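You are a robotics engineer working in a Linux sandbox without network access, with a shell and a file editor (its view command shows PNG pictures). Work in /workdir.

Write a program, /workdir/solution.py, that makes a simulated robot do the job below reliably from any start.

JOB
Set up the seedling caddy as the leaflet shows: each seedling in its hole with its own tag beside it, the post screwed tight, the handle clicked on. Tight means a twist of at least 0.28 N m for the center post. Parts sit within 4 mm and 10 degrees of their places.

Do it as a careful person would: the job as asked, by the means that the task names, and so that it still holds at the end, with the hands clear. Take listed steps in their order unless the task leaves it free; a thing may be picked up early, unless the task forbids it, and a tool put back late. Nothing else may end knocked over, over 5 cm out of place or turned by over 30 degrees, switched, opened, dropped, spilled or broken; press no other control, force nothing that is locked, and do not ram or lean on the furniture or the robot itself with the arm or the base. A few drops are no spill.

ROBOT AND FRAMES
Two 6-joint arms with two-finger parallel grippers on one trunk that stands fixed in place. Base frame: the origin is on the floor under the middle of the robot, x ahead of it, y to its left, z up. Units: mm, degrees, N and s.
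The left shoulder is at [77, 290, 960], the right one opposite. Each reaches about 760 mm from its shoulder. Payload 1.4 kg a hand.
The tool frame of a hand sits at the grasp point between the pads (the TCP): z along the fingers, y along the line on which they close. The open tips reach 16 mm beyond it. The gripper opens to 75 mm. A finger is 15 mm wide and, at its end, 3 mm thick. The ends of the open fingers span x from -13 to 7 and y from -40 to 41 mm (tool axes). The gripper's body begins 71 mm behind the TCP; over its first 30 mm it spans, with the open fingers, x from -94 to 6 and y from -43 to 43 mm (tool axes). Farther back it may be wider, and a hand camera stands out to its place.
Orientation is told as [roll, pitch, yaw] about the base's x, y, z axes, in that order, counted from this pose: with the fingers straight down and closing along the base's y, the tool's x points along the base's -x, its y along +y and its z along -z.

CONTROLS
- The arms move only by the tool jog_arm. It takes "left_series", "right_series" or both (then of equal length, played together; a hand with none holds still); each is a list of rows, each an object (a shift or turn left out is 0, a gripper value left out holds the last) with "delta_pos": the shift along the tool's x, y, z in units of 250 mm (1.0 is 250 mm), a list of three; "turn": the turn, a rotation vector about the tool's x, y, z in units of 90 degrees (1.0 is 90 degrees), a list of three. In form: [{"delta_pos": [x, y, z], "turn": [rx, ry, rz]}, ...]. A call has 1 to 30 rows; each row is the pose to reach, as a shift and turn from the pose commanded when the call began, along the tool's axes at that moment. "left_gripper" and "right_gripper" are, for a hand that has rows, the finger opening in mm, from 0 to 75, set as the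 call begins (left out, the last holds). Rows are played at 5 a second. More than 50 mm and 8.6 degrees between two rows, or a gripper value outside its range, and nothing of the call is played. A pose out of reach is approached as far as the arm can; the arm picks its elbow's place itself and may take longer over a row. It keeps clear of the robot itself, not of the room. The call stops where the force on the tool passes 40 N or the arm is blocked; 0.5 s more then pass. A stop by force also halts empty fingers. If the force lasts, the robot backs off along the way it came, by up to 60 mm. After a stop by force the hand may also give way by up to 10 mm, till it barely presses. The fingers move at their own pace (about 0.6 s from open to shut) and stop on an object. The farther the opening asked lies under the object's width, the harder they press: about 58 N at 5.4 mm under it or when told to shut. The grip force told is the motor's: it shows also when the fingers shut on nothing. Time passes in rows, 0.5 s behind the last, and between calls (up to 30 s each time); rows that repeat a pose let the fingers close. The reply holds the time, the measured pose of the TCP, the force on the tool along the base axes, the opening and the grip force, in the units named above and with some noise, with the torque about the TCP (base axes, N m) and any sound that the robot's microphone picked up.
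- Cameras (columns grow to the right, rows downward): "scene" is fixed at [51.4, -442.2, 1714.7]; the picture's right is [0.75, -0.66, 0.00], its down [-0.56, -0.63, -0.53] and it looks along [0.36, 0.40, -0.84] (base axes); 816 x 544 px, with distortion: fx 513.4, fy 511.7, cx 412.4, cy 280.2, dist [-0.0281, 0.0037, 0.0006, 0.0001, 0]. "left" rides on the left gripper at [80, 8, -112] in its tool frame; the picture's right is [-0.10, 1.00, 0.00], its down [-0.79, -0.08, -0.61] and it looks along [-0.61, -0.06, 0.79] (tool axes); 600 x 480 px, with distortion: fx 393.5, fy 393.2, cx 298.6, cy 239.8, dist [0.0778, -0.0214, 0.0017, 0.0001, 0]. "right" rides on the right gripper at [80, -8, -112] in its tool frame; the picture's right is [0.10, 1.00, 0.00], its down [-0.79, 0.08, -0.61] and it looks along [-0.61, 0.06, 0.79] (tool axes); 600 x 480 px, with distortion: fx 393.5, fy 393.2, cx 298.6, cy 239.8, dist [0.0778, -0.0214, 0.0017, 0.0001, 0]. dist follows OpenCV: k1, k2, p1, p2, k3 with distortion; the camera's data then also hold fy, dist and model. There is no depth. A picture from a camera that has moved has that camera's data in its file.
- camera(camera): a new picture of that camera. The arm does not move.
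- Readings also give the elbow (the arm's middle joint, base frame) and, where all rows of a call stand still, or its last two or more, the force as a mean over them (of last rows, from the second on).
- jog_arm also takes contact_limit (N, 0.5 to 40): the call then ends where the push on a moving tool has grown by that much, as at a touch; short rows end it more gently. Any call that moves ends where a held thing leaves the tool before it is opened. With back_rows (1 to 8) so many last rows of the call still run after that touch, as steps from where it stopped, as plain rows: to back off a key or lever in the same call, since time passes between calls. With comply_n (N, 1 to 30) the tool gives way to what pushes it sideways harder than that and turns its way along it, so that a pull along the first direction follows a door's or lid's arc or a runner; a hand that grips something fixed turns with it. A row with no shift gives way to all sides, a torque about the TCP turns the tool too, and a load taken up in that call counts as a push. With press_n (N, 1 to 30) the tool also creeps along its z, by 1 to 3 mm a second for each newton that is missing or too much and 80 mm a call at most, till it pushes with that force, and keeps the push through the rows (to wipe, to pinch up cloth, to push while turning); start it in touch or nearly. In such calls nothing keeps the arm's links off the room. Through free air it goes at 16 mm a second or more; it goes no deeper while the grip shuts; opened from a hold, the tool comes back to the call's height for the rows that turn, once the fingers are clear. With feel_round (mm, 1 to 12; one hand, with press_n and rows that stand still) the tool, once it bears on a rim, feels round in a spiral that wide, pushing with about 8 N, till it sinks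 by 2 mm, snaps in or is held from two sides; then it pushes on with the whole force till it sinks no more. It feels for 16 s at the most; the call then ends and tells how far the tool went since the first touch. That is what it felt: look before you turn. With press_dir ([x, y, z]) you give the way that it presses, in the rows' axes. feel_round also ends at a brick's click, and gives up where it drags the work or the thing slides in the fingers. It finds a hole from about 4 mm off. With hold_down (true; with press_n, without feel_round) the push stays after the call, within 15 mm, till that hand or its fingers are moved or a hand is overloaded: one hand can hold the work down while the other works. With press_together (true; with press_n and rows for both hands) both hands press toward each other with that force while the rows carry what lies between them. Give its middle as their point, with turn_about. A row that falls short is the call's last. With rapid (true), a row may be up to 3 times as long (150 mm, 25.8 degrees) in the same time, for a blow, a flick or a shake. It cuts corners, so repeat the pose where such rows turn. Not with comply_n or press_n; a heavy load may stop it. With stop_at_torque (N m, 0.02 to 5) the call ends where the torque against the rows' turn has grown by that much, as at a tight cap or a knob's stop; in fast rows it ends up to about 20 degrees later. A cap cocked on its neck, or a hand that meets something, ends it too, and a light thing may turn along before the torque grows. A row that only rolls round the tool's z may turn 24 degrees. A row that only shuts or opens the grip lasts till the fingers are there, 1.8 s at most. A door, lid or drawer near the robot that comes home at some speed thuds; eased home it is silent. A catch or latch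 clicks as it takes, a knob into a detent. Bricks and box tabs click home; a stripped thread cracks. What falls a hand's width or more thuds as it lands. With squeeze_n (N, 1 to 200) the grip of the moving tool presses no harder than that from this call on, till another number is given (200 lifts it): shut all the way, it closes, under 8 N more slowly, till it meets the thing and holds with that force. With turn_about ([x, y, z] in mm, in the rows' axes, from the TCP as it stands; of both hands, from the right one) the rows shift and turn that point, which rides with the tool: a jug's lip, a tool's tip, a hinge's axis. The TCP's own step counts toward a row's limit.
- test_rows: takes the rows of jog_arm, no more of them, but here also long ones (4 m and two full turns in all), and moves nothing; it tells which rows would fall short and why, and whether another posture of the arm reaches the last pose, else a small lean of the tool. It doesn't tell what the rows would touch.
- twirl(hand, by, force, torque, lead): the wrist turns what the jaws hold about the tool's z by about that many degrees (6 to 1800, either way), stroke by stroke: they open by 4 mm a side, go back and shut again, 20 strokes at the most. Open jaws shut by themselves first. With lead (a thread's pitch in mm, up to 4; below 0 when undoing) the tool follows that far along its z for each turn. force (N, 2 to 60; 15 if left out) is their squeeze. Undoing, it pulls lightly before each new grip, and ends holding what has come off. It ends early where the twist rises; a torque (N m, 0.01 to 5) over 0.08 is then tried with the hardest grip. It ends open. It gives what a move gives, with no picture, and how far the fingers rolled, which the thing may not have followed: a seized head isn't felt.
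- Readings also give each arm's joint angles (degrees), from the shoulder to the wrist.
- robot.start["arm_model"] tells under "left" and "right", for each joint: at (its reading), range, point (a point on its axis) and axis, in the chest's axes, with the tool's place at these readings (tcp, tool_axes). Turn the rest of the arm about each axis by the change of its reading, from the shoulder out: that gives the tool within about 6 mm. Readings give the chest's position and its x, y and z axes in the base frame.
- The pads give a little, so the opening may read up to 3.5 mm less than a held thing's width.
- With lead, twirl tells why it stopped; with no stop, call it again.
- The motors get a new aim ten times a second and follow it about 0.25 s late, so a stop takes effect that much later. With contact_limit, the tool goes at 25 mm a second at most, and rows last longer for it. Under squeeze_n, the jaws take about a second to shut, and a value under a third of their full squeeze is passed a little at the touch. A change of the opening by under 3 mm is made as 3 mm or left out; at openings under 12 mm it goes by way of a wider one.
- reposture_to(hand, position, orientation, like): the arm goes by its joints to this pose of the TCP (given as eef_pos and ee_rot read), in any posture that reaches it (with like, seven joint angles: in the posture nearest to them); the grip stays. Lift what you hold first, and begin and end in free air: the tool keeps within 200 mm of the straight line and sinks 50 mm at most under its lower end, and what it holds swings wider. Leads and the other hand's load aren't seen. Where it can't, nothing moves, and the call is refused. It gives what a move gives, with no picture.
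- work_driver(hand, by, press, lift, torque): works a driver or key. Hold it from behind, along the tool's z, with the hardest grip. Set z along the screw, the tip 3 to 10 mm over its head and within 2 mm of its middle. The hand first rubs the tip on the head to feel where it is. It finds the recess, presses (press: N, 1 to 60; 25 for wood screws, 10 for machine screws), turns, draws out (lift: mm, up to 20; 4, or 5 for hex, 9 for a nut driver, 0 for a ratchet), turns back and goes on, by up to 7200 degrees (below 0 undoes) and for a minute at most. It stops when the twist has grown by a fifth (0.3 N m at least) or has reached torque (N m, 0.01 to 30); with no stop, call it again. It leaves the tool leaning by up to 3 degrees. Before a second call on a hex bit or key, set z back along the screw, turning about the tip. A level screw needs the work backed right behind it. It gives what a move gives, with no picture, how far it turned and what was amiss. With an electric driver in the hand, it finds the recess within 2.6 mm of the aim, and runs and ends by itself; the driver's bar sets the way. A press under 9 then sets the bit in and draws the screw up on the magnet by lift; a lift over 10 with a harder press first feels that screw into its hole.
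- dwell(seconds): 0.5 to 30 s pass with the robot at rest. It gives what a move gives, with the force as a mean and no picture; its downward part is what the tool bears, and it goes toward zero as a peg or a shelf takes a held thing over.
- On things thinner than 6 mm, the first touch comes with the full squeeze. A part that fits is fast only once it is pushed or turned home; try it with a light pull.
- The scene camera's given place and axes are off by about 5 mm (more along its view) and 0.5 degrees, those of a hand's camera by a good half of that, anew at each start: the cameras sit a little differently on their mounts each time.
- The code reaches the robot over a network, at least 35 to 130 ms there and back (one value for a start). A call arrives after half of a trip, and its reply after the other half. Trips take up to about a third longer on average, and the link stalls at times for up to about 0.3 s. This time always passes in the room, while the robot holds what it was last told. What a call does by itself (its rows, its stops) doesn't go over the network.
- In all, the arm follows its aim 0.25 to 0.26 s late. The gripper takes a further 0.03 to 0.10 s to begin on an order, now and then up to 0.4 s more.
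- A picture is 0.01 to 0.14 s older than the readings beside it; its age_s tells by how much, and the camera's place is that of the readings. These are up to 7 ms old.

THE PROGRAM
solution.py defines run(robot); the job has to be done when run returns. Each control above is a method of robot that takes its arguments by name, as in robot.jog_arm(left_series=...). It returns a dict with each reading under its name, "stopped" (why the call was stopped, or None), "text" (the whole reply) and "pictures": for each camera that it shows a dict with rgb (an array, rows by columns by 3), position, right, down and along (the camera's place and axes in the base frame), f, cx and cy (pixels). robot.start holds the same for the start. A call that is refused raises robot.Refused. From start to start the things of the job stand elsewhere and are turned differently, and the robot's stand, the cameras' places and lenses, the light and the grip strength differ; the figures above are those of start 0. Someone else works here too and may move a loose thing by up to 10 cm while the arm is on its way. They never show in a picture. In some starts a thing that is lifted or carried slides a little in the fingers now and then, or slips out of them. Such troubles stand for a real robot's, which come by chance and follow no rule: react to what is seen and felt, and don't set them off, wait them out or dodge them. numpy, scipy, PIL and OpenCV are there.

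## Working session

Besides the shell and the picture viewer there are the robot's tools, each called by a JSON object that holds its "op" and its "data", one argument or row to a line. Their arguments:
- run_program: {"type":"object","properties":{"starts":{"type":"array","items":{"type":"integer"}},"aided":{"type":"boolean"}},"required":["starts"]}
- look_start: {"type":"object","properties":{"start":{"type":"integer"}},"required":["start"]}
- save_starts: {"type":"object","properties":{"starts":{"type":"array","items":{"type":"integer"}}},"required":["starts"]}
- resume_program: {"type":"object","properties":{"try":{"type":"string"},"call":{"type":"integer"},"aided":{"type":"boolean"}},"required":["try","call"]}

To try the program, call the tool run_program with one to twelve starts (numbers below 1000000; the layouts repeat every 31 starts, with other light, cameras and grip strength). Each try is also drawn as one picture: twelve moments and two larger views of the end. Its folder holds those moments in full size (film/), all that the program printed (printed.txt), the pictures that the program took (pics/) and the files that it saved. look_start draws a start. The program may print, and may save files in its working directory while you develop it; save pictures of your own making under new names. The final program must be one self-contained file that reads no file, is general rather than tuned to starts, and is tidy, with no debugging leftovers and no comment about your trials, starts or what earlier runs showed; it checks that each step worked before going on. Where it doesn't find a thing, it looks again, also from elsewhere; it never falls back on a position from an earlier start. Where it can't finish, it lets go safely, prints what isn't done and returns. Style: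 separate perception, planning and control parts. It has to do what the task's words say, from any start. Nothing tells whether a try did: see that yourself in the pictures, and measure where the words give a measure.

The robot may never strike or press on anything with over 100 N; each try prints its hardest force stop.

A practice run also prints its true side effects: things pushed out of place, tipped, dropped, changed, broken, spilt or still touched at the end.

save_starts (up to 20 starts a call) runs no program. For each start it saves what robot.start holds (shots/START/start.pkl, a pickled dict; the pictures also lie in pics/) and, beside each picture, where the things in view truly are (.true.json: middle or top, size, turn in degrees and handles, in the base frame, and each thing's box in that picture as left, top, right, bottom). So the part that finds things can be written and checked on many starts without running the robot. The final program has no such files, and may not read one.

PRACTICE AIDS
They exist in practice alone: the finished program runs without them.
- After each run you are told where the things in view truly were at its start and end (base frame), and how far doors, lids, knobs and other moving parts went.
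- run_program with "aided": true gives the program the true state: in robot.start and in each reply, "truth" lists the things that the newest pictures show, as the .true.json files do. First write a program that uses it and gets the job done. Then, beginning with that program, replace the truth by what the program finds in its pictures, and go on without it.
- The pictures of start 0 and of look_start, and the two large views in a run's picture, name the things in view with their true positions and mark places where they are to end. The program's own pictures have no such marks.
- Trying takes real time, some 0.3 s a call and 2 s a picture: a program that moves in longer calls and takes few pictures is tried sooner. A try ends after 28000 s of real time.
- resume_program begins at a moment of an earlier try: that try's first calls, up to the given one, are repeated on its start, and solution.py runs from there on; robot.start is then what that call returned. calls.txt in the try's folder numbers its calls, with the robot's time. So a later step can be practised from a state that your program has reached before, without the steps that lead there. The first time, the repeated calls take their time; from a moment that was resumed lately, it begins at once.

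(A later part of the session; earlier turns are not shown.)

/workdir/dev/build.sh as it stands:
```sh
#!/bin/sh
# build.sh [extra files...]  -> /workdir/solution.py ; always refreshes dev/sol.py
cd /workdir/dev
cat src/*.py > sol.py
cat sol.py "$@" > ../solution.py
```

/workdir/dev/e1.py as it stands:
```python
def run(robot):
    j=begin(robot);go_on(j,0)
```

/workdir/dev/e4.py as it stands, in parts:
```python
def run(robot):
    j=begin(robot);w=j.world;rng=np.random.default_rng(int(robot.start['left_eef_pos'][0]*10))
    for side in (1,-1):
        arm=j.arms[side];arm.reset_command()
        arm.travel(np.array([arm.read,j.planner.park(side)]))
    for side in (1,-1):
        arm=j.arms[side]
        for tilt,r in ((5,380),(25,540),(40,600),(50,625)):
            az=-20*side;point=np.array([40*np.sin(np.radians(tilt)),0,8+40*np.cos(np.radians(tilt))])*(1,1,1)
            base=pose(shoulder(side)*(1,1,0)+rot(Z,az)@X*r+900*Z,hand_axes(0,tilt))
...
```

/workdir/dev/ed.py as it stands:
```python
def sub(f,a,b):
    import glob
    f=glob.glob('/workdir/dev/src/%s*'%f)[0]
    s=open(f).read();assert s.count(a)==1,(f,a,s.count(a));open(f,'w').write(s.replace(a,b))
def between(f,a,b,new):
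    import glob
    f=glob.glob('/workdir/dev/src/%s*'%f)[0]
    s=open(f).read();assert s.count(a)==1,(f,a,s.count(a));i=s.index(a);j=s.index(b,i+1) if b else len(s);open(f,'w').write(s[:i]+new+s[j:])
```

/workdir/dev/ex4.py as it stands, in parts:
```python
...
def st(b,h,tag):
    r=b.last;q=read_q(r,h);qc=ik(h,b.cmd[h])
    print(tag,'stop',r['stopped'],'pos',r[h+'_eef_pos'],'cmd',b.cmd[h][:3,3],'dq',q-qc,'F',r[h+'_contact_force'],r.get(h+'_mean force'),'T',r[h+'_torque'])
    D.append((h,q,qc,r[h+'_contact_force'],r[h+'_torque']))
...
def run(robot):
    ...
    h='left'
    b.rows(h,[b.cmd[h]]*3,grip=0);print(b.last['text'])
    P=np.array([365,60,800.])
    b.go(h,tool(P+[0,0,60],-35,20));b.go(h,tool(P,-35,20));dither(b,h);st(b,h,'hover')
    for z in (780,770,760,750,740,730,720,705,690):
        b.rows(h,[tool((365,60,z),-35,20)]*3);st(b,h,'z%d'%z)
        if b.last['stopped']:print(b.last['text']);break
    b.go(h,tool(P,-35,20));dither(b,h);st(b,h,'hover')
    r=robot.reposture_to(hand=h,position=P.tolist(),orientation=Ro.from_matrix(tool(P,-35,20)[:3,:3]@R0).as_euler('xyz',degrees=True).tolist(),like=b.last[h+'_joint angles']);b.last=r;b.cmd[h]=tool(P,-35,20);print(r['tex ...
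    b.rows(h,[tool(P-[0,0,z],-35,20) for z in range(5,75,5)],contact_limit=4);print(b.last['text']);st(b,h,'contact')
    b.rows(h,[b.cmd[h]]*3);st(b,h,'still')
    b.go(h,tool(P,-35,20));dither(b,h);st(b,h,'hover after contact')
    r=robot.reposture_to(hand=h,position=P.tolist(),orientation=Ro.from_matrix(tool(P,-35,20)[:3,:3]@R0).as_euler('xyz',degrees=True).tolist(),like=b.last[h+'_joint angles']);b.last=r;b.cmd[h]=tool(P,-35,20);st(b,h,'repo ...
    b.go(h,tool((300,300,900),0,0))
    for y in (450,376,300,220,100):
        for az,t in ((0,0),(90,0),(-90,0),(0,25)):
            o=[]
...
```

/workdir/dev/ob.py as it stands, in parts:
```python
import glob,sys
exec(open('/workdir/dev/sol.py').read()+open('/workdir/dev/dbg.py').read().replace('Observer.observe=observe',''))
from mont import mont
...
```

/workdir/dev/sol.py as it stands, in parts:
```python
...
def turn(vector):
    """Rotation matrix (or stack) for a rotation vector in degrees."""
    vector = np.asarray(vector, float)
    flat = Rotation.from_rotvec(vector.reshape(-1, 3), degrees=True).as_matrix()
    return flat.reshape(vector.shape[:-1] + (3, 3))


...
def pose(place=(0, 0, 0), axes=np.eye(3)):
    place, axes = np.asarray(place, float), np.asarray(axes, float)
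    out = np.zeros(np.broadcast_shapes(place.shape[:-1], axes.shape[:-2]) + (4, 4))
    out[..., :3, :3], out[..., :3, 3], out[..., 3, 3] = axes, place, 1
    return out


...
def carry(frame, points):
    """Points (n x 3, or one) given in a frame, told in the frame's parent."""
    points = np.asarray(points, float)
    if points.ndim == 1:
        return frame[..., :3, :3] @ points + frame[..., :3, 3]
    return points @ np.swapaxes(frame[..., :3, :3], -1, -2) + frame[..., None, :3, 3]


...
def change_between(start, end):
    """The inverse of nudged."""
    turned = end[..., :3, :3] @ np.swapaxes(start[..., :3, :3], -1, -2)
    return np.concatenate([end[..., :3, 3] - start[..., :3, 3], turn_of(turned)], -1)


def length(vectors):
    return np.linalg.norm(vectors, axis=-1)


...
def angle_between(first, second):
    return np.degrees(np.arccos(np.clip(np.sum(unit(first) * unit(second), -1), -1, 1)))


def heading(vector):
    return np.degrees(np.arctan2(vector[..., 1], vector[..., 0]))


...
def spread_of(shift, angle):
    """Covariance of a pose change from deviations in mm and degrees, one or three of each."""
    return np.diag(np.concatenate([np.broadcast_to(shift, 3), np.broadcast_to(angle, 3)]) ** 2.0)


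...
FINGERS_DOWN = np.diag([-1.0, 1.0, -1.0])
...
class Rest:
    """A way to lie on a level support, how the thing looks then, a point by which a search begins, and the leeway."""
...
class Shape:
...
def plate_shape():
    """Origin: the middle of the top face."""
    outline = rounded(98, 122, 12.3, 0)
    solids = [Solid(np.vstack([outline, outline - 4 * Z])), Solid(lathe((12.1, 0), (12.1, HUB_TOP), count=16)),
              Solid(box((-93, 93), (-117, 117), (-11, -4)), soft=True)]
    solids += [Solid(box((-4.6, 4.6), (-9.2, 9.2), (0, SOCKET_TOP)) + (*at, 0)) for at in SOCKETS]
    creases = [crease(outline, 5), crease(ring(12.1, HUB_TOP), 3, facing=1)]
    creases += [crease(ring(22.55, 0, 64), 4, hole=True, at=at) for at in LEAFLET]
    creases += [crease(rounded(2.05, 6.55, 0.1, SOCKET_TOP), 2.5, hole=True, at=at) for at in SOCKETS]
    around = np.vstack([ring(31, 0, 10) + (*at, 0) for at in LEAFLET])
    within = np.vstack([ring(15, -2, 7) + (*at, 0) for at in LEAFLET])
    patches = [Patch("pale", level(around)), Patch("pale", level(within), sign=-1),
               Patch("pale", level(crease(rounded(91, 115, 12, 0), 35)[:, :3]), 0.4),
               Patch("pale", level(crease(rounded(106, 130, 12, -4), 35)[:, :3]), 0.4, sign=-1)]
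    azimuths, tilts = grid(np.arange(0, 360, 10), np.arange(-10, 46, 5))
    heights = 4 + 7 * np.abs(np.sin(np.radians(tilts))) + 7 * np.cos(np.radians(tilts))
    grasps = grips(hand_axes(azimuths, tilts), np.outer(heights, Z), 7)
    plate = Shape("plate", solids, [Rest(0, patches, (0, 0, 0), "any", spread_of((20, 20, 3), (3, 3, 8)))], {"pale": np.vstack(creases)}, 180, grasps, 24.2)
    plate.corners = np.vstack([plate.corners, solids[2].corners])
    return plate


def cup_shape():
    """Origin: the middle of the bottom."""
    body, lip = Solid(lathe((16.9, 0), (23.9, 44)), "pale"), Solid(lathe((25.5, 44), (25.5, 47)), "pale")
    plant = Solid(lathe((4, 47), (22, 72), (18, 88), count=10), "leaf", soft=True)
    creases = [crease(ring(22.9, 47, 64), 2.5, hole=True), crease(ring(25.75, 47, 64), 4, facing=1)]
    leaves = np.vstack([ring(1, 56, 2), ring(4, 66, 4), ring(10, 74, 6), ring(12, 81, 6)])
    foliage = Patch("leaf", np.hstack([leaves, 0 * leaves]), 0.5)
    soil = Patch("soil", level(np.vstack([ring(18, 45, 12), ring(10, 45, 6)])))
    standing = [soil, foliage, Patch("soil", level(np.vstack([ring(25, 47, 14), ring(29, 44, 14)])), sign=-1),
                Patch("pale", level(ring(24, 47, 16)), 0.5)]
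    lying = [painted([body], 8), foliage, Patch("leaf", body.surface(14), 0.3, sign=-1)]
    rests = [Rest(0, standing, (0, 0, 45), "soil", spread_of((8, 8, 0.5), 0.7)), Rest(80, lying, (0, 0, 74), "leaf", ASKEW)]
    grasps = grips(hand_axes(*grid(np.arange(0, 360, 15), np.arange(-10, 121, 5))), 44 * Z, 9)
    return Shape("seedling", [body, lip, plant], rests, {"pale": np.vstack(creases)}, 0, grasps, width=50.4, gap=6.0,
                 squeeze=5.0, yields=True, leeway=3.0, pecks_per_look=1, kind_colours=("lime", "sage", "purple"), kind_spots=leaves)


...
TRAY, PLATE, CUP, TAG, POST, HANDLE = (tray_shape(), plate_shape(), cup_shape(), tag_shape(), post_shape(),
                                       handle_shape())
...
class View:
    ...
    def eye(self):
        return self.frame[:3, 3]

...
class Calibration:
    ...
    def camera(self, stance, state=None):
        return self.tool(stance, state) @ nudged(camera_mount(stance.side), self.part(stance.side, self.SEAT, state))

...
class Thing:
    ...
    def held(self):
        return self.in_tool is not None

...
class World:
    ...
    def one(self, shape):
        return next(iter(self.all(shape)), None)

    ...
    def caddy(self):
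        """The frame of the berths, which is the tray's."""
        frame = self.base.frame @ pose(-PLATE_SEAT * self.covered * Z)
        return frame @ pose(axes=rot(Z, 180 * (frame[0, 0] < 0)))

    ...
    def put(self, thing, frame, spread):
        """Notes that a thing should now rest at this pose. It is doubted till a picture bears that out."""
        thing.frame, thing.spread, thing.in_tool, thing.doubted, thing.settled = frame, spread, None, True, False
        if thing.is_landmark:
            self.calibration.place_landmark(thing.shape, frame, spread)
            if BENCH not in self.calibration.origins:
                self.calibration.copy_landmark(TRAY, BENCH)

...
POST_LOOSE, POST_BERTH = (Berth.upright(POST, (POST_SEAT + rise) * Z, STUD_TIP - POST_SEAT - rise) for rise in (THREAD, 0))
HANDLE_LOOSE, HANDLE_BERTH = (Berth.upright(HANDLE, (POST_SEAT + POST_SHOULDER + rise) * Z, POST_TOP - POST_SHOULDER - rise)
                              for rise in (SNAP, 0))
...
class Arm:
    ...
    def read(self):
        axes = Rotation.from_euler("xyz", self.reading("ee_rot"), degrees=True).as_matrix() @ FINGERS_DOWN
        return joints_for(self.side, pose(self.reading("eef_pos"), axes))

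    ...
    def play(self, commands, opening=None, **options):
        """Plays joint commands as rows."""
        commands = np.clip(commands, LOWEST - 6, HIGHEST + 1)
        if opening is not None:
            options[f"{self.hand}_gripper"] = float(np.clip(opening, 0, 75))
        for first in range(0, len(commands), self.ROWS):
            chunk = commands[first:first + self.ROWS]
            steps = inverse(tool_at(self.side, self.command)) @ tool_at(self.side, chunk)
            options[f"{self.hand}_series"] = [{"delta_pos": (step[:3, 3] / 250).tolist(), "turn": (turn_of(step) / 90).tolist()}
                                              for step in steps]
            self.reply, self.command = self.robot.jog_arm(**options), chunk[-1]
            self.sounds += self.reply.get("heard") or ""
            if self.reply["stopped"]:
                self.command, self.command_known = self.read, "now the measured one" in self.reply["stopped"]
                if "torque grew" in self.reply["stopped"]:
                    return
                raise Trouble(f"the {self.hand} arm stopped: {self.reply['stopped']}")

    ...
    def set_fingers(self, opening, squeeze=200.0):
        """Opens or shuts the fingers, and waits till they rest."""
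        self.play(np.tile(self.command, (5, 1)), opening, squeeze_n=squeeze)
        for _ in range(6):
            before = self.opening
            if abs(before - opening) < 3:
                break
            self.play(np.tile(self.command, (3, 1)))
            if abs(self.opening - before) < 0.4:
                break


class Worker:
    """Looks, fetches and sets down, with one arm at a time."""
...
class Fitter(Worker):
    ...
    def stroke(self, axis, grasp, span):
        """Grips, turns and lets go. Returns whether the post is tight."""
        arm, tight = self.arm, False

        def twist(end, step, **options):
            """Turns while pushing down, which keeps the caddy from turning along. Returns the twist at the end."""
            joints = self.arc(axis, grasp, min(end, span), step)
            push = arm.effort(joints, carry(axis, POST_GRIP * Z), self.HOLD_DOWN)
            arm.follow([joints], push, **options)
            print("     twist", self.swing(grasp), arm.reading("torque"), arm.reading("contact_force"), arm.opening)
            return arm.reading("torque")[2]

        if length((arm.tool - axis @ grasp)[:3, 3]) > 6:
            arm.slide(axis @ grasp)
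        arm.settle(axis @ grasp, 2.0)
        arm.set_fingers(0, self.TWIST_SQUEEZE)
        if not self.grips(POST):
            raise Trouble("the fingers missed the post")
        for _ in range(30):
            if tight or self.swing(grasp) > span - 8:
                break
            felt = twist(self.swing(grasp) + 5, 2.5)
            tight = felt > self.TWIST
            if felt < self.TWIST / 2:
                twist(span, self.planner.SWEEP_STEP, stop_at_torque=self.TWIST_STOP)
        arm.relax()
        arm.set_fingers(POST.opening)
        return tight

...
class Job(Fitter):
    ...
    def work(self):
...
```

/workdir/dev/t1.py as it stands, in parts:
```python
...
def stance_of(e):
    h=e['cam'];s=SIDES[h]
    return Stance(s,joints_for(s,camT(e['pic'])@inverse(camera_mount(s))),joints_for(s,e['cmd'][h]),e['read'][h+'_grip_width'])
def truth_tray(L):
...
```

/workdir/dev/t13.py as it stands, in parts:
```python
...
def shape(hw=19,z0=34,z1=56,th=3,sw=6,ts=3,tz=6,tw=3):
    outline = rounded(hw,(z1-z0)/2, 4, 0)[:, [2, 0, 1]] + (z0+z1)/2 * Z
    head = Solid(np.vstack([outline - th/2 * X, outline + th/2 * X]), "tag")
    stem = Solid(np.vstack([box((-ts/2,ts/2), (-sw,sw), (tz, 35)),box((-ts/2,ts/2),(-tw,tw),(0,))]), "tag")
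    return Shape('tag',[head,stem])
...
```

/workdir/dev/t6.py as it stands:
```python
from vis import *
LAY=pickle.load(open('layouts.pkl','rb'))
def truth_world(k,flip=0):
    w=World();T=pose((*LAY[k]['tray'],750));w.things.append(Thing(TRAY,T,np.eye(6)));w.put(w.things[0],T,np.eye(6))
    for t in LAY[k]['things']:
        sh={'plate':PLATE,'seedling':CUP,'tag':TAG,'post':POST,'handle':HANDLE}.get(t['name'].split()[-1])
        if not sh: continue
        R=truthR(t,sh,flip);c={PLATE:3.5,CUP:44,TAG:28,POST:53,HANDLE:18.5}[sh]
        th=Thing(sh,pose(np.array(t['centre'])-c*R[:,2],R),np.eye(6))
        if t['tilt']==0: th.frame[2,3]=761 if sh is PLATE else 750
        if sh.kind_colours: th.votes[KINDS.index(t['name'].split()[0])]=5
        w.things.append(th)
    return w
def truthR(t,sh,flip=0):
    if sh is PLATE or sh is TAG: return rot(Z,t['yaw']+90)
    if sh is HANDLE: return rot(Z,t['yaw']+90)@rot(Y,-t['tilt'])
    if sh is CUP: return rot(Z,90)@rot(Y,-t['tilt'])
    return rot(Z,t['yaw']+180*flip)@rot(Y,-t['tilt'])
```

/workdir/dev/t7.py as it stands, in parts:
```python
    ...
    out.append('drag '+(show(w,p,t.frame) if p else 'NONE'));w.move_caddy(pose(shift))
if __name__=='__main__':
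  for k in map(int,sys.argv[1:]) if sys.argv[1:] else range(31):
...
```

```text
truly, at the end (base frame, mm): cup plate middle [496.0, 446.0, 764.0], turned 95.0 degrees; collard tag middle [359.0, -180.0, 778.0], turned -90.0 degrees; kohlrabi seedling middle [423.0, 9.0, 794.0], turned 77.0 degrees; kohlrabi tag middle [309.0, -180.0, 778.0], turned -90.0 degrees; mustard seedling middle [549.0, -95.0, 795.0], turned -88.0 degrees; mustard tag middle [309.0, -10.0, 778.0], turned -90.0 degrees; mustard seedling middle [453.0, -163.0, 795.0], turned 93.0 degrees; mustard tag middle [359.0, -95.0, 778.0], turned -90.0 degrees; collard seedling middle [454.0, -95.0, 794.0], turned -88.0 degrees; collard tag middle [359.0, -10.0, 778.0], turned -90.0 degrees; kohlrabi tag middle [309.0, -95.0, 778.0], turned -90.0 degrees; center post middle [273.0, 371.0, 760.0], turned 167.0 degrees; carry handle middle [255.0, 510.0, 755.0], turned 64.0 degrees; caddy board middle [444.0, 180.0, 754.0], turned -90.0 degrees; green drip tray middle [464.0, 180.0, 780.0], turned -90.0 degrees; dosing cup middle [654.0, -580.0, 925.0], turned -90.0 degrees
Traceback (most recent call last):
  File "solution.py", line 2475, in run
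    j=begin(robot);go_on(j,0)
                   ~~~~~^^^^^
  File "solution.py", line 2465, in go_on
    if not j.persist(step): print('FAILED',name);break
           ~~~~~~~~~^^^^^^
  File "solution.py", line 2350, in persist
    step()
    ~~~~^^
  File "solution.py", line 2294, in lay_plate
    self.fill(PLATE_BERTH)
    ~~~~~~~~~^^^^^^^^^^^^^
  File "solution.py", line 2288, in fill
    self.preview(thing, berth)
    ~~~~~~~~~~~~^^^^^^^^^^^^^^
  File "solution.py", line 1909, in preview
    plan = self.transfer(thing, berth)
  File "solution.py", line 1902, in transfer
    plan = Errand(self.planner, thing, berth, self.arm.side, makeshift).plan()
           ~~~~~~^^^^^^^^^^^^^^^^^^^^^^^^^^^^^^^^^^^^^^^^^^^^^^^^^^^^^^
  File "solution.py", line 1481, in __init__
    self.grasps = np.vstack([*present, shape.grasps, *(shape.spare_grasps if makeshift else ())])
                            ^^^^^^^^^^^^^^^^^^^^^^^^^^^^^^^^^^^^^^^^^^^^^^^^^^^^^^^^^^^^^^^^^^^^
TypeError: Value after * must be an iterable, not float

start 95: the program crashed; ended at 70 s after 35 calls; force stops 0; side effects: none; picture: runs/033_start95/film.png
truly, at the start (base frame, mm): cup plate middle [564.0, 384.0, 764.0], turned -90.0 degrees; collard seedling middle [649.0, -110.0, 794.0], turned -100.0 degrees; kohlrabi seedling middle [569.0, -92.0, 794.0], turned 113.0 degrees; kohlrabi tag middle [409.0, -280.0, 778.0], turned -90.0 degrees; mustard seedling middle [673.0, -206.0, 795.0], turned -93.0 degrees; mustard tag middle [409.0, -110.0, 778.0], turned -90.0 degrees; mustard seedling middle [568.0, -295.0, 795.0], turned -122.0 degrees; mustard tag middle [459.0, -195.0, 778.0], turned -90.0 degrees; collard seedling middle [510.0, -188.0, 794.0], turned 27.0 degrees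; collard tag middle [459.0, -110.0, 778.0], turned -90.0 degrees; kohlrabi seedling middle [672.0, -314.0, 794.0], turned -126.0 degrees; kohlrabi tag middle [409.0, -195.0, 778.0], turned -90.0 degrees; center post middle [430.0, 305.0, 762.0], turned -77.0 degrees; carry handle middle [349.0, 442.0, 751.0], turned 91.0 degrees; caddy board middle [544.0, 80.0, 754.0], turned -90.0 degrees; green drip tray middle [564.0, 80.0, 780.0], turned -90.0 degrees
truly, at the end (base frame, mm): cup plate middle [564.0, 384.0, 764.0], turned -90.0 degrees; collard seedling middle [649.0, -110.0, 794.0], turned -100.0 degrees; collard tag middle [459.0, -280.0, 778.0], turned -90.0 degrees; kohlrabi seedling middle [569.0, -92.0, 794.0], turned 113.0 degrees; kohlrabi tag middle [409.0, -280.0, 778.0], turned -90.0 degrees; mustard seedling middle [673.0, -206.0, 795.0], turned -93.0 degrees; mustard tag middle [409.0, -110.0, 778.0], turned -90.0 degrees; mustard seedling middle [568.0, -295.0, 795.0], turned -122.0 degrees; mustard tag middle [459.0, -195.0, 778.0], turned -90.0 degrees; collard seedling middle [510.0, -188.0, 794.0], turned 27.0 degrees; collard tag middle [459.0, -110.0, 778.0], turned -90.0 degrees; kohlrabi seedling middle [672.0, -314.0, 794.0], turned -126.0 degrees; kohlrabi tag middle [409.0, -195.0, 778.0], turned -90.0 degrees; center post middle [430.0, 305.0, 762.0], turned -77.0 degrees; carry handle middle [349.0, 442.0, 751.0], turned 91.0 degrees; caddy board middle [544.0, 80.0, 754.0], turned -90.0 degrees
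Traceback (most recent call last):
  File "solution.py", line 2475, in run
    j=begin(robot);go_on(j,0)
                   ~~~~~^^^^^
  File "solution.py", line 2465, in go_on
    if not j.persist(step): print('FAILED',name);break
           ~~~~~~~~~^^^^^^
  File "solution.py", line 2350, in persist
    step()
    ~~~~^^
  File "solution.py", line 2294, in lay_plate
    self.fill(PLATE_BERTH)
    ~~~~~~~~~^^^^^^^^^^^^^
  File "solution.py", line 2288, in fill
    self.preview(thing, berth)
    ~~~~~~~~~~~~^^^^^^^^^^^^^^
  File "solution.py", line 1909, in preview
    plan = self.transfer(thing, berth)
  File "solution.py", line 1902, in transfer
    plan = Errand(self.planner, thing, berth, self.arm.side, makeshift).plan()
           ~~~~~~^^^^^^^^^^^^^^^^^^^^^^^^^^^^^^^^^^^^^^^^^^^^^^^^^^^^^^
  File "solution.py", line 1481, in __init__
    self.grasps = np.vstack([*present, shape.grasps, *(shape.spare_grasps if makeshift else ())])
                            ^^^^^^^^^^^^^^^^^^^^^^^^^^^^^^^^^^^^^^^^^^^^^^^^^^^^^^^^^^^^^^^^^^^^
TypeError: Value after * must be an iterable, not float

start 100: the program crashed; ended at 75 s after 37 calls; force stops 0; side effects: none; picture: runs/033_start100/film.png
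truly, at the start (base frame, mm): cup plate middle [557.0, 289.0, 764.0], turned -83.0 degrees; collard seedling middle [660.0, -213.0, 794.0], turned 90.0 degrees; collard tag middle [459.0, -380.0, 778.0], turned -90.0 degrees; kohlrabi seedling middle [554.0, -210.0, 794.0], turned -100.0 degrees; kohlrabi tag middle [409.0, -380.0, 778.0], turned -90.0 degrees; mustard seedling middle [679.0, -339.0, 795.0], turned -70.0 degrees; mustard tag middle [409.0, -210.0, 778.0], turned -90.0 degrees; mustard seedling middle [601.0, -372.0, 795.0], turned -82.0 degrees; mustard tag middle [459.0, -295.0, 778.0], turned -90.0 degrees; collard seedling middle [554.0, -296.0, 794.0], turned -88.0 degrees; collard tag middle [459.0, -210.0, 778.0], turned -90.0 degrees; kohlrabi seedling middle [617.0, -522.0, 764.0], turned -2.0 degrees; kohlrabi tag middle [409.0, -295.0, 778.0], turned -90.0 degrees; center post middle [360.0, 196.0, 757.0], turned -104.0 degrees; carry handle middle [404.0, 364.0, 761.0], turned 94.0 degrees; caddy board middle [544.0, -20.0, 754.0], turned -90.0 degrees
truly, at the end (base frame, mm): cup plate middle [557.0, 289.0, 764.0], turned -83.0 degrees; collard seedling middle [660.0, -213.0, 794.0], turned 90.0 degrees; collard tag middle [459.0, -380.0, 778.0], turned -90.0 degrees; kohlrabi seedling middle [554.0, -210.0, 794.0], turned -100.0 degrees; kohlrabi tag middle [409.0, -380.0, 778.0], turned -90.0 degrees; mustard seedling middle [679.0, -339.0, 795.0], turned -70.0 degrees; mustard seedling middle [601.0, -372.0, 795.0], turned -82.0 degrees; mustard tag middle [459.0, -295.0, 778.0], turned -90.0 degrees; collard seedling middle [554.0, -296.0, 794.0], turned -88.0 degrees; kohlrabi seedling middle [617.0, -522.0, 764.0], turned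 -2.0 degrees; kohlrabi tag middle [409.0, -295.0, 778.0], turned -90.0 degrees; center post middle [360.0, 196.0, 757.0], turned -104.0 degrees; carry handle middle [404.0, 364.0, 761.0], turned 94.0 degrees; caddy board middle [544.0, -20.0, 754.0], turned -90.0 degrees
Traceback (most recent call last):
  File "solution.py", line 2475, in run
    j=begin(robot);go_on(j,0)
                   ~~~~~^^^^^
  File "solution.py", line 2465, in go_on
    if not j.persist(step): print('FAILED',name);break
           ~~~~~~~~~^^^^^^
  File "solution.py", line 2350, in persist
    step()
    ~~~~^^
  File "solution.py", line 2294, in lay_plate
    self.fill(PLATE_BERTH)
    ~~~~~~~~~^^^^^^^^^^^^^
  File "solution.py", line 2288, in fill
    self.preview(thing, berth)
    ~~~~~~~~~~~~^^^^^^^^^^^^^^
  File "solution.py", line 1909, in preview
    plan = self.transfer(thing, berth)
  File "solution.py", line 1902, in transfer
    plan = Errand(self.planner, thing, berth, self.arm.side, makeshift).plan()
           ~~~~~~^^^^^^^^^^^^^^^^^^^^^^^^^^^^^^^^^^^^^^^^^^^^^^^^^^^^^^
  File "solution.py", line 1481, in __init__
    self.grasps = np.vstack([*present, shape.grasps, *(shape.spare_grasps if makeshift else ())])
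                            ^^^^^^^^^^^^^^^^^^^^^^^^^^^^^^^^^^^^^^^^^^^^^^^^^^^^^^^^^^^^^^^^^^^^
TypeError: Value after * must be an iterable, not float

start 114: the program crashed; ended at 89 s after 36 calls; force stops 0; side effects: none; picture: runs/033_start114/film.png
truly, at the start (base frame, mm): cup plate middle [444.0, 315.0, 764.0], turned -90.0 degrees; collard seedling middle [499.0, -161.0, 794.0], turned -100.0 degrees; collard tag middle [309.0, -330.0, 778.0], turned -90.0 degrees; kohlrabi seedling middle [404.0, -160.0, 794.0], turned -100.0 degrees; kohlrabi tag middle [259.0, -330.0, 778.0], turned -90.0 degrees; mustard seedling middle [499.0, -245.0, 795.0], turned -88.0 degrees; mustard tag middle [259.0, -160.0, 778.0], turned -90.0 degrees; mustard seedling middle [433.0, -360.0, 795.0], turned -170.0 degrees; mustard tag middle [309.0, -245.0, 778.0], turned -90.0 degrees; collard seedling middle [353.0, -259.0, 794.0], turned 5.0 degrees; collard tag middle [309.0, -160.0, 778.0], turned -90.0 degrees; kohlrabi seedling middle [515.0, -348.0, 794.0], turned 29.0 degrees; kohlrabi tag middle [259.0, -245.0, 778.0], turned -90.0 degrees; center post middle [227.0, 258.0, 760.0], turned -113.0 degrees; carry handle middle [230.0, 340.0, 761.0], turned 95.0 degrees; caddy board middle [394.0, 30.0, 754.0], turned -90.0 degrees
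truly, at the end (base frame, mm): cup plate middle [444.0, 315.0, 764.0], turned -90.0 degrees; collard tag middle [309.0, -330.0, 778.0], turned -90.0 degrees; kohlrabi seedling middle [404.0, -160.0, 794.0], turned -100.0 degrees; kohlrabi tag middle [259.0, -330.0, 778.0], turned -90.0 degrees; mustard tag middle [259.0, -160.0, 778.0], turned -90.0 degrees; mustard seedling middle [433.0, -360.0, 795.0], turned -170.0 degrees; mustard tag middle [309.0, -245.0, 778.0], turned -90.0 degrees; collard seedling middle [353.0, -259.0, 794.0], turned 5.0 degrees; kohlrabi seedling middle [515.0, -348.0, 794.0], turned 29.0 degrees; kohlrabi tag middle [259.0, -245.0, 778.0], turned -90.0 degrees; center post middle [227.0, 258.0, 760.0], turned -113.0 degrees; carry handle middle [230.0, 340.0, 761.0], turned 95.0 degrees; caddy board middle [394.0, 30.0, 754.0], turned -90.0 degrees; green drip tray middle [414.0, 30.0, 780.0], turned -90.0 degrees; dosing cup middle [604.0, -730.0, 925.0], turned -90.0 degrees; lock ring middle [604.0, -730.0, 899.0], turned -90.0 degrees
Traceback (most recent call last):
  File "solution.py", line 2475, in run
    j=begin(robot);go_on(j,0)
                   ~~~~~^^^^^
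  File "solution.py", line 2465, in go_on
    if not j.persist(step): print('FAILED',name);break
           ~~~~~~~~~^^^^^^
  File "solution.py", line 2350, in persist
    step()
    ~~~~^^
  File "solution.py", line 2294, in lay_plate
    self.fill(PLATE_BERTH)
    ~~~~~~~~~^^^^^^^^^^^^^
  File "solution.py", line 2288, in fill
    self.preview(thing, berth)
    ~~~~~~~~~~~~^^^^^^^^^^^^^^
  File "solution.py", line 1909, in preview
    plan = self.transfer(thing, berth)
  File "solution.py", line 1902, in transfer
    plan = Errand(self.planner, thing, berth, self.arm.side, makeshift).plan()
           ~~~~~~^^^^^^^^^^^^^^^^^^^^^^^^^^^^^^^^^^^^^^^^^^^^^^^^^^^^^^
  File "solution.py", line 1481, in __init__
    self.grasps = np.vstack([*present, shape.grasps, *(shape.spare_grasps if makeshift else ())])
                            ^^^^^^^^^^^^^^^^^^^^^^^^^^^^^^^^^^^^^^^^^^^^^^^^^^^^^^^^^^^^^^^^^^^^
TypeError: Value after * must be an iterable, not float

start 99: the program crashed; ended at 82 s after 37 calls; force stops 0; side effects: none; picture: runs/033_start99/film.png
truly, at the start (base frame, mm): cup plate middle [442.0, 510.0, 764.0], turned 176.0 degrees; collard seedling middle [498.0, 6.0, 794.0], turned -37.0 degrees; collard tag middle [309.0, -180.0, 778.0], turned -90.0 degrees; kohlrabi seedling middle [404.0, -10.0, 794.0], turned -100.0 degrees; kohlrabi tag middle [259.0, -180.0, 778.0], turned -90.0 degrees; mustard seedling middle [497.0, -78.0, 795.0], turned 27.0 degrees; mustard tag middle [259.0, -10.0, 778.0], turned -90.0 degrees; mustard seedling middle [374.0, -215.0, 795.0], turned 98.0 degrees; mustard tag middle [309.0, -95.0, 778.0], turned -90.0 degrees; collard seedling middle [375.0, -129.0, 794.0], turned -14.0 degrees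; collard tag middle [309.0, -10.0, 778.0], turned -90.0 degrees; kohlrabi tag middle [259.0, -95.0, 778.0], turned -90.0 degrees; center post middle [257.0, 441.0, 762.0], turned 115.0 degrees; green drip tray middle [414.0, 180.0, 780.0], turned -90.0 degrees; caddy board middle [394.0, 180.0, 754.0], turned -90.0 degrees; lock ring middle [604.0, -580.0, 899.0], turned -90.0 degrees
truly, at the end (base frame, mm): cup plate middle [442.0, 510.0, 764.0], turned 176.0 degrees; collard seedling middle [498.0, 6.0, 794.0], turned -37.0 degrees; collard tag middle [309.0, -180.0, 778.0], turned -90.0 degrees; kohlrabi seedling middle [404.0, -10.0, 794.0], turned -100.0 degrees; kohlrabi tag middle [259.0, -180.0, 778.0], turned -90.0 degrees; mustard seedling middle [497.0, -78.0, 795.0], turned 27.0 degrees; mustard tag middle [259.0, -10.0, 778.0], turned -90.0 degrees; mustard tag middle [309.0, -95.0, 778.0], turned -90.0 degrees; collard seedling middle [375.0, -129.0, 794.0], turned -14.0 degrees; collard tag middle [309.0, -10.0, 778.0], turned -90.0 degrees; kohlrabi tag middle [259.0, -95.0, 778.0], turned -90.0 degrees; center post middle [257.0, 441.0, 762.0], turned 115.0 degrees; carry handle middle [254.0, 570.0, 761.0], turned -37.0 degrees; dosing cup middle [604.0, -580.0, 925.0], turned -90.0 degrees; lock ring middle [604.0, -580.0, 899.0], turned -90.0 degrees; caddy board middle [394.0, 180.0, 754.0], turned -90.0 degrees
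Traceback (most recent call last):
  File "solution.py", line 2475, in run
    j=begin(robot);go_on(j,0)
                   ~~~~~^^^^^
  File "solution.py", line 2465, in go_on
    if not j.persist(step): print('FAILED',name);break
           ~~~~~~~~~^^^^^^
  File "solution.py", line 2350, in persist
    step()
    ~~~~^^
  File "solution.py", line 2294, in lay_plate
    self.fill(PLATE_BERTH)
    ~~~~~~~~~^^^^^^^^^^^^^
  File "solution.py", line 2288, in fill
    self.preview(thing, berth)
    ~~~~~~~~~~~~^^^^^^^^^^^^^^
  File "solution.py", line 1909, in preview
    plan = self.transfer(thing, berth)
  File "solution.py", line 1902, in transfer
    plan = Errand(self.planner, thing, berth, self.arm.side, makeshift).plan()
           ~~~~~~^^^^^^^^^^^^^^^^^^^^^^^^^^^^^^^^^^^^^^^^^^^^^^^^^^^^^^
  File "solution.py", line 1481, in __init__
    self.grasps = np.vstack([*present, shape.grasps, *(shape.spare_grasps if makeshift else ())])
                            ^^^^^^^^^^^^^^^^^^^^^^^^^^^^^^^^^^^^^^^^^^^^^^^^^^^^^^^^^^^^^^^^^^^^
TypeError: Value after * must be an iterable, not float

start 103: the program crashed; ended at 80 s after 39 calls; force stops 0; side effects: none; picture: runs/033_start103/film.png
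truly, at the start (base frame, mm): cup plate middle [456.0, 464.0, 761.0], turned -180.0 degrees; collard seedling middle [499.0, -111.0, 794.0], turned -100.0 degrees; collard tag middle [309.0, -280.0, 778.0], turned -90.0 degrees; kohlrabi seedling middle [359.0, -100.0, 794.0], turned -167.0 degrees; kohlrabi tag middle [259.0, -280.0, 778.0], turned -90.0 degrees; mustard seedling middle [499.0, -195.0, 795.0], turned -88.0 degrees; mustard tag middle [259.0, -110.0, 778.0], turned -90.0 degrees; mustard seedling middle [381.0, -278.0, 795.0], turned -158.0 degrees; mustard tag middle [309.0, -195.0, 778.0], turned -90.0 degrees; collard seedling middle [360.0, -195.0, 794.0], turned -82.0 degrees; collard tag middle [309.0, -110.0, 778.0], turned -90.0 degrees; kohlrabi seedling middle [509.0, -299.0, 794.0], turned 32.0 degrees; kohlrabi tag middle [259.0, -195.0, 778.0], turned -90.0 degrees; center post middle [269.0, 290.0, 803.0], turned -90.0 degrees; carry handle middle [240.0, 376.0, 761.0], turned -62.0 degrees; green drip tray middle [414.0, 80.0, 780.0], turned -90.0 degrees
truly, at the end (base frame, mm): cup plate middle [456.0, 464.0, 761.0], turned -180.0 degrees; collard seedling middle [499.0, -111.0, 794.0], turned -100.0 degrees; collard tag middle [309.0, -280.0, 778.0], turned -90.0 degrees; kohlrabi seedling middle [359.0, -100.0, 794.0], turned -167.0 degrees; kohlrabi tag middle [259.0, -280.0, 778.0], turned -90.0 degrees; mustard seedling middle [499.0, -195.0, 795.0], turned -88.0 degrees; mustard tag middle [259.0, -110.0, 778.0], turned -90.0 degrees; mustard seedling middle [381.0, -278.0, 795.0], turned -158.0 degrees; mustard tag middle [309.0, -195.0, 778.0], turned -90.0 degrees; collard seedling middle [360.0, -195.0, 794.0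], turned -82.0 degrees; collard tag middle [309.0, -110.0, 778.0], turned -90.0 degrees; kohlrabi seedling middle [509.0, -299.0, 794.0], turned 32.0 degrees; kohlrabi tag middle [259.0, -195.0, 778.0], turned -90.0 degrees; center post middle [269.0, 290.0, 803.0], turned -90.0 degrees; carry handle middle [240.0, 376.0, 761.0], turned -62.0 degrees; dosing cup middle [604.0, -680.0, 925.0], turned -90.0 degrees
Traceback (most recent call last):
  File "solution.py", line 2475, in run
    j=begin(robot);go_on(j,0)
                   ~~~~~^^^^^
  File "solution.py", line 2465, in go_on
    if not j.persist(step): print('FAILED',name);break
           ~~~~~~~~~^^^^^^
  File "solution.py", line 2350, in persist
    step()
    ~~~~^^
  File "solution.py", line 2294, in lay_plate
    self.fill(PLATE_BERTH)
    ~~~~~~~~~^^^^^^^^^^^^^
  File "solution.py", line 2288, in fill
    self.preview(thing, berth)
    ~~~~~~~~~~~~^^^^^^^^^^^^^^
  File "solution.py", line 1909, in preview
    plan = self.transfer(thing, berth)
  File "solution.py", line 1902, in transfer
    plan = Errand(self.planner, thing, berth, self.arm.side, makeshift).plan()
           ~~~~~~^^^^^^^^^^^^^^^^^^^^^^^^^^^^^^^^^^^^^^^^^^^^^^^^^^^^^^
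  File "solution.py", line 1481, in __init__
    self.grasps = np.vstack([*present, shape.grasps, *(shape.spare_grasps if makeshift else ())])
                            ^^^^^^^^^^^^^^^^^^^^^^^^^^^^^^^^^^^^^^^^^^^^^^^^^^^^^^^^^^^^^^^^^^^^
TypeError: Value after * must be an iterable, not float

start 123: the program crashed; ended at 84 s after 37 calls; force stops 0; side effects: none; picture: runs/033_start123/film.png
truly, at the start (base frame, mm): cup plate middle [494.0, 365.0, 764.0], turned -90.0 degrees; collard seedling middle [549.0, -110.0, 794.0], turned -100.0 degrees; collard tag middle [359.0, -280.0, 778.0], turned -90.0 degrees; kohlrabi seedling middle [471.0, -89.0, 794.0], turned 145.0 degrees; kohlrabi tag middle [309.0, -280.0, 778.0], turned -90.0 degrees; mustard seedling middle [549.0, -195.0, 795.0], turned -88.0 degrees; mustard tag middle [309.0, -110.0, 778.0], turned -90.0 degrees; mustard seedling middle [407.0, -306.0, 795.0], turned 83.0 degrees; mustard tag middle [359.0, -195.0, 778.0], turned -90.0 degrees; collard seedling middle [422.0, -186.0, 794.0], turned -77.0 degrees; collard tag middle [359.0, -110.0, 778.0], turned -90.0 degrees; kohlrabi seedling middle [505.0, -403.0, 763.0], turned -17.0 degrees; kohlrabi tag middle [309.0, -195.0, 778.0], turned -90.0 degrees; center post middle [314.0, 273.0, 762.0], turned 14.0 degrees; carry handle middle [270.0, 366.0, 761.0], turned 83.0 degrees; caddy board middle [444.0, 80.0, 754.0], turned -90.0 degrees
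truly, at the end (base frame, mm): cup plate middle [494.0, 365.0, 764.0], turned -90.0 degrees; collard seedling middle [549.0, -110.0, 794.0], turned -100.0 degrees; collard tag middle [359.0, -280.0, 778.0], turned -90.0 degrees; kohlrabi seedling middle [471.0, -89.0, 794.0], turned 145.0 degrees; mustard seedling middle [549.0, -195.0, 795.0], turned -88.0 degrees; mustard seedling middle [407.0, -306.0, 795.0], turned 83.0 degrees; mustard tag middle [359.0, -195.0, 778.0], turned -90.0 degrees; collard seedling middle [422.0, -186.0, 794.0], turned -77.0 degrees; collard tag middle [359.0, -110.0, 778.0], turned -90.0 degrees; kohlrabi seedling middle [505.0, -403.0, 763.0], turned -17.0 degrees; center post middle [314.0, 273.0, 762.0], turned 14.0 degrees; carry handle middle [270.0, 366.0, 761.0], turned 83.0 degrees; caddy board middle [444.0, 80.0, 754.0], turned -90.0 degrees; green drip tray middle [464.0, 80.0, 780.0], turned -90.0 degrees
Traceback (most recent call last):
  File "solution.py", line 2475, in run
    j=begin(robot);go_on(j,0)
                   ~~~~~^^^^^
  File "solution.py", line 2465, in go_on
    if not j.persist(step): print('FAILED',name);break
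           ~~~~~~~~~^^^^^^
  File "solution.py", line 2350, in persist
    step()
    ~~~~^^
  File "solution.py", line 2294, in lay_plate
    self.fill(PLATE_BERTH)
    ~~~~~~~~~^^^^^^^^^^^^^
  File "solution.py", line 2288, in fill
    self.preview(thing, berth)
    ~~~~~~~~~~~~^^^^^^^^^^^^^^
  File "solution.py", line 1909, in preview
    plan = self.transfer(thing, berth)
  File "solution.py", line 1902, in transfer
    plan = Errand(self.planner, thing, berth, self.arm.side, makeshift).plan()
           ~~~~~~^^^^^^^^^^^^^^^^^^^^^^^^^^^^^^^^^^^^^^^^^^^^^^^^^^^^^^
  File "solution.py", line 1481, in __init__
    self.grasps = np.vstack([*present, shape.grasps, *(shape.spare_grasps if makeshift else ())])
                            ^^^^^^^^^^^^^^^^^^^^^^^^^^^^^^^^^^^^^^^^^^^^^^^^^^^^^^^^^^^^^^^^^^^^
TypeError: Value after * must be an iterable, not float

start 111: the program crashed; ended at 70 s after 36 calls; force stops 0; side effects: none; picture: runs/033_start111/film.png
truly, at the start (base frame, mm): cup plate middle [544.0, 465.0, 764.0], turned -90.0 degrees; collard seedling middle [595.0, 13.0, 794.0], turned -178.0 degrees; collard tag middle [409.0, -180.0, 778.0], turned -90.0 degrees; kohlrabi seedling middle [471.0, 10.0, 794.0], turned -43.0 degrees; kohlrabi tag middle [359.0, -180.0, 778.0], turned -90.0 degrees; mustard seedling middle [603.0, -131.0, 795.0], turned 166.0 degrees; mustard tag middle [359.0, -10.0, 778.0], turned -90.0 degrees; mustard seedling middle [509.0, -200.0, 795.0], turned 149.0 degrees; mustard tag middle [409.0, -95.0, 778.0], turned -90.0 degrees; collard seedling middle [468.0, -94.0, 794.0], turned 154.0 degrees; collard tag middle [409.0, -10.0, 778.0], turned -90.0 degrees; kohlrabi seedling middle [628.0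, -208.0, 794.0], turned -60.0 degrees; kohlrabi tag middle [359.0, -95.0, 778.0], turned -90.0 degrees; center post middle [369.0, 372.0, 762.0], turned -21.0 degrees; carry handle middle [352.0, 523.0, 761.0], turned 160.0 degrees; caddy board middle [494.0, 180.0, 754.0], turned -90.0 degrees
truly, at the end (base frame, mm): cup plate middle [544.0, 465.0, 764.0], turned -90.0 degrees; collard seedling middle [595.0, 13.0, 794.0], turned -178.0 degrees; collard tag middle [409.0, -180.0, 778.0], turned -90.0 degrees; kohlrabi seedling middle [471.0, 10.0, 794.0], turned -43.0 degrees; kohlrabi tag middle [359.0, -180.0, 778.0], turned -90.0 degrees; mustard seedling middle [603.0, -131.0, 795.0], turned 166.0 degrees; mustard tag middle [359.0, -10.0, 778.0], turned -90.0 degrees; mustard seedling middle [509.0, -200.0, 795.0], turned 149.0 degrees; mustard tag middle [409.0, -95.0, 778.0], turned -90.0 degrees; collard seedling middle [468.0, -94.0, 794.0], turned 154.0 degrees; collard tag middle [409.0, -10.0, 778.0], turned -90.0 degrees; kohlrabi seedling middle [628.0, -208.0, 794.0], turned -60.0 degrees; kohlrabi tag middle [359.0, -95.0, 778.0], turned -90.0 degrees; center post middle [369.0, 372.0, 762.0], turned -21.0 degrees; carry handle middle [352.0, 523.0, 761.0], turned 160.0 degrees; caddy board middle [494.0, 180.0, 754.0], turned -90.0 degrees
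Traceback (most recent call last):
  File "solution.py", line 2475, in run
    j=begin(robot);go_on(j,0)
                   ~~~~~^^^^^
  File "solution.py", line 2465, in go_on
    if not j.persist(step): print('FAILED',name);break
           ~~~~~~~~~^^^^^^
  File "solution.py", line 2350, in persist
    step()
    ~~~~^^
  File "solution.py", line 2294, in lay_plate
    self.fill(PLATE_BERTH)
    ~~~~~~~~~^^^^^^^^^^^^^
  File "solution.py", line 2288, in fill
    self.preview(thing, berth)
    ~~~~~~~~~~~~^^^^^^^^^^^^^^
  File "solution.py", line 1909, in preview
    plan = self.transfer(thing, berth)
  File "solution.py", line 1902, in transfer
    plan = Errand(self.planner, thing, berth, self.arm.side, makeshift).plan()
           ~~~~~~^^^^^^^^^^^^^^^^^^^^^^^^^^^^^^^^^^^^^^^^^^^^^^^^^^^^^^
  File "solution.py", line 1481, in __init__
    self.grasps = np.vstack([*present, shape.grasps, *(shape.spare_grasps if makeshift else ())])
                            ^^^^^^^^^^^^^^^^^^^^^^^^^^^^^^^^^^^^^^^^^^^^^^^^^^^^^^^^^^^^^^^^^^^^
TypeError: Value after * must be an iterable, not float

start 109: the program crashed; ended at 83 s after 36 calls; force stops 0; side effects: none; picture: runs/033_start109/film.png
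truly, at the start (base frame, mm): cup plate middle [494.0, 265.0, 764.0], turned -90.0 degrees; collard seedling middle [549.0, -211.0, 794.0], turned -100.0 degrees; collard tag middle [359.0, -380.0, 778.0], turned -90.0 degrees; kohlrabi seedling middle [428.0, -199.0, 794.0], turned 56.0 degrees; kohlrabi tag middle [309.0, -380.0, 778.0], turned -90.0 degrees; mustard seedling middle [549.0, -295.0, 795.0], turned -88.0 degrees; mustard tag middle [309.0, -210.0, 778.0], turned -90.0 degrees; mustard seedling middle [483.0, -381.0, 795.0], turned -143.0 degrees; mustard tag middle [359.0, -295.0, 778.0], turned -90.0 degrees; collard seedling middle [454.0, -296.0, 794.0], turned -88.0 degrees; collard tag middle [359.0, -210.0, 778.0], turned -90.0 degrees; kohlrabi seedling middle [571.0, -422.0, 794.0], turned 171.0 degrees; kohlrabi tag middle [309.0, -295.0, 778.0], turned -90.0 degrees; center post middle [305.0, 217.0, 762.0], turned 163.0 degrees; carry handle middle [329.0, 347.0, 761.0], turned -154.0 degrees; caddy board middle [444.0, -20.0, 754.0], turned -90.0 degrees
truly, at the end (base frame, mm): cup plate middle [494.0, 265.0, 764.0], turned -90.0 degrees; collard tag middle [359.0, -380.0, 778.0], turned -90.0 degrees; kohlrabi seedling middle [428.0, -199.0, 794.0], turned 56.0 degrees; kohlrabi tag middle [309.0, -380.0, 778.0], turned -90.0 degrees; mustard seedling middle [549.0, -295.0, 795.0], turned -88.0 degrees; mustard tag middle [309.0, -210.0, 778.0], turned -90.0 degrees; mustard seedling middle [483.0, -381.0, 795.0], turned -143.0 degrees; mustard tag middle [359.0, -295.0, 778.0], turned -90.0 degrees; collard seedling middle [454.0, -296.0, 794.0], turned -88.0 degrees; collard tag middle [359.0, -210.0, 778.0], turned -90.0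 degrees; kohlrabi seedling middle [571.0, -422.0, 794.0], turned 171.0 degrees; kohlrabi tag middle [309.0, -295.0, 778.0], turned -90.0 degrees; center post middle [305.0, 217.0, 762.0], turned 163.0 degrees; carry handle middle [329.0, 347.0, 761.0], turned -154.0 degrees; caddy board middle [444.0, -20.0, 754.0], turned -90.0 degrees; green drip tray middle [464.0, -20.0, 780.0], turned -90.0 degrees
Traceback (most recent call last):
  File "solution.py", line 2475, in run
    j=begin(robot);go_on(j,0)
                   ~~~~~^^^^^
  File "solution.py", line 2465, in go_on
    if not j.persist(step): print('FAILED',name);break
           ~~~~~~~~~^^^^^^
  File "solution.py", line 2350, in persist
    step()
    ~~~~^^
  File "solution.py", line 2294, in lay_plate
    self.fill(PLATE_BERTH)
    ~~~~~~~~~^^^^^^^^^^^^^
  File "solution.py", line 2288, in fill
    self.preview(thing, berth)
    ~~~~~~~~~~~~^^^^^^^^^^^^^^
  File "solution.py", line 1909, in preview
    plan = self.transfer(thing, berth)
  File "solution.py", line 1902, in transfer
    plan = Errand(self.planner, thing, berth, self.arm.side, makeshift).plan()
           ~~~~~~^^^^^^^^^^^^^^^^^^^^^^^^^^^^^^^^^^^^^^^^^^^^^^^^^^^^^^
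  File "solution.py", line 1481, in __init__
    self.grasps = np.vstack([*present, shape.grasps, *(shape.spare_grasps if makeshift else ())])
                            ^^^^^^^^^^^^^^^^^^^^^^^^^^^^^^^^^^^^^^^^^^^^^^^^^^^^^^^^^^^^^^^^^^^^
TypeError: Value after * must be an iterable, not float
```

```bash
cd /workdir/dev; cat > /tmp/p5.py <<'E'
from ed import *
between('20_','    plate = Shape("plate"',"    plate.corners",'''    rest = Rest(0, patches, (0, 0, 0), "any", spread_of((20, 20, 3), (3, 3, 8)))
    plate = Shape("plate", solids, [rest], {"pale": np.vstack(creases)}, grasps=grasps, width=24.2)
''')
sub('20_','{"pale": np.vstack(creases)}, 0, grasps, width=50.4','{"pale": np.vstack(creases)}, period=0, grasps=grasps, width=50.4')
E
PYTHONPATH=. python3 /tmp/p5.py; ./build.sh dbg.py e1.py; cat > mock.py <<'E'
"""Control-flow smoke test: ideal arms, truth in place of pictures.  mock.py LAYOUT..."""
import sys,pickle,time,builtins
exec(open('/workdir/dev/sol.py').read())
src=open('/workdir/dev/t6.py').read().replace('from vis import *','');exec(src)
def tell(*a): pass
def off(*a): return 0
LOG=[]
def print(*a):
    if not str(a[0]).startswith(' '): LOG.append(' '.join(map(str,a)))
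class Fake:
    class Refused(Exception): pass
    def __init__(s):
        s.T={'left':pose((300,134,967),FINGERS_DOWN),'right':pose((258,-472,1027),FINGERS_DOWN)};s.o={'left':75.,'right':75.};s.n=0;s.tw=0;s.job=None;s.heard=None;s.start=s.reply()
    def reply(s):
        r={'stopped':None,'heard':s.heard};s.heard=None
        for h,T in s.T.items():
            r[h+'_eef_pos']=list(T[:3,3]);r[h+'_ee_rot']=list(Rotation.from_matrix(T[:3,:3]@FINGERS_DOWN).as_euler('xyz',degrees=True))
            r[h+'_grip_width']=s.o[h];r[h+'_torque']=[0,0,0.6*(s.tw>2)];r[h+'_contact_force']=[0,0,0];r[h+'_joint angles']=[0]*7
        return r
    def reposture_to(s,**k): return s.reply()
    def jog_arm(s,**k):
        s.n+=1
        for h in s.T:
            if h+'_series' in k:
                rows=k[h+'_series'];assert 1<=len(rows)<=30
                P=np.array([np.eye(4)]+[pose(np.array(r['delta_pos'])*250,turn(np.array(r['turn'])*90)) for r in rows]);c=change_between(P[:-1],P[1:])
                assert length(c[:,:3]).max()<50 and length(c[:,3:]).max()<8.6
                s.T[h]=s.T[h]@P[-1];s.tw+='stop_at_torque' in k
                if h+'_gripper' in k:
                    s.o[h]=k[h+'_gripper']
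                    if s.o[h]==0:
                        tool=s.job.arm.tool;t=min(s.job.world.things[1:],key=lambda t:length(carry(t.frame,t.shape.grasps[:,:3,3])-tool[:3,3]).min());s.o[h]=t.shape.width-1
                        if k['squeeze_n']==20: s.heard='snap'
        return s.reply()
def look(s):
    w=s.world;w.pictures+=1
    if not w.things:
        t=truth_world(K);w.things=t.things
        for x in w.things[:2]+[t.one(PLATE)]: w.put(x,x.frame,np.eye(6))
    for t in w.things:
        t.last_seen=w.pictures;t.doubted=False
        if t.held: t.frame=w.calibration.tool(w.bystander or s.arm.stance)@t.in_tool
        elif t.shape is POST and s.arm.robot.tw>2 and not t.frame[2,3]<799: t.frame=w.caddy@POST_BERTH.poses[0]
        elif t.shape is HANDLE and s.clicked: t.frame=w.caddy@HANDLE_BERTH.poses[0]
    return w.calibration.camera(s.arm.stance)[:3,3]
Worker.look=look
_cs=Worker.call_spotter
def cs(s):
    _cs(s)
    if s.spotter_out:
        d=s.world.calibration.camera(s.arms[-s.arm.side].stance)[:3,3]-s.held.frame[:3,3];LOG.append('(%d,%d,%d)'%(length(d),heading(d),90-angle_between(d,Z)))
    else: LOG.append('(no spotter)')
Worker.call_spotter=cs
_eff=Arm.effort
Arm.effort=lambda s,*a:0*_eff(s,*a)
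Arm.FRICTION=Arm.FRICTION*0.05;Arm.DITHER=Arm.DITHER*0.01
if __name__=='__main__':
  for K in map(int,sys.argv[1:]):
    t0=time.time();r=Fake();r.job=Job(r);LOG.clear();r.job.work();builtins.print(K,r.n,'%.0fs'%(time.time()-t0),' '.join(LOG)[:420],flush=True)
E
nproc; time python3 mock.py 7
```

```text
2
7 355 12s (294,119,30) (294,120,30) (355,-119,37) (355,119,37) (355,119,37) (324,120,30) (294,120,30) (294,-89,30) The caddy is set up.
real	0m12.511s
user	0m12.087s
sys	0m0.979s
```

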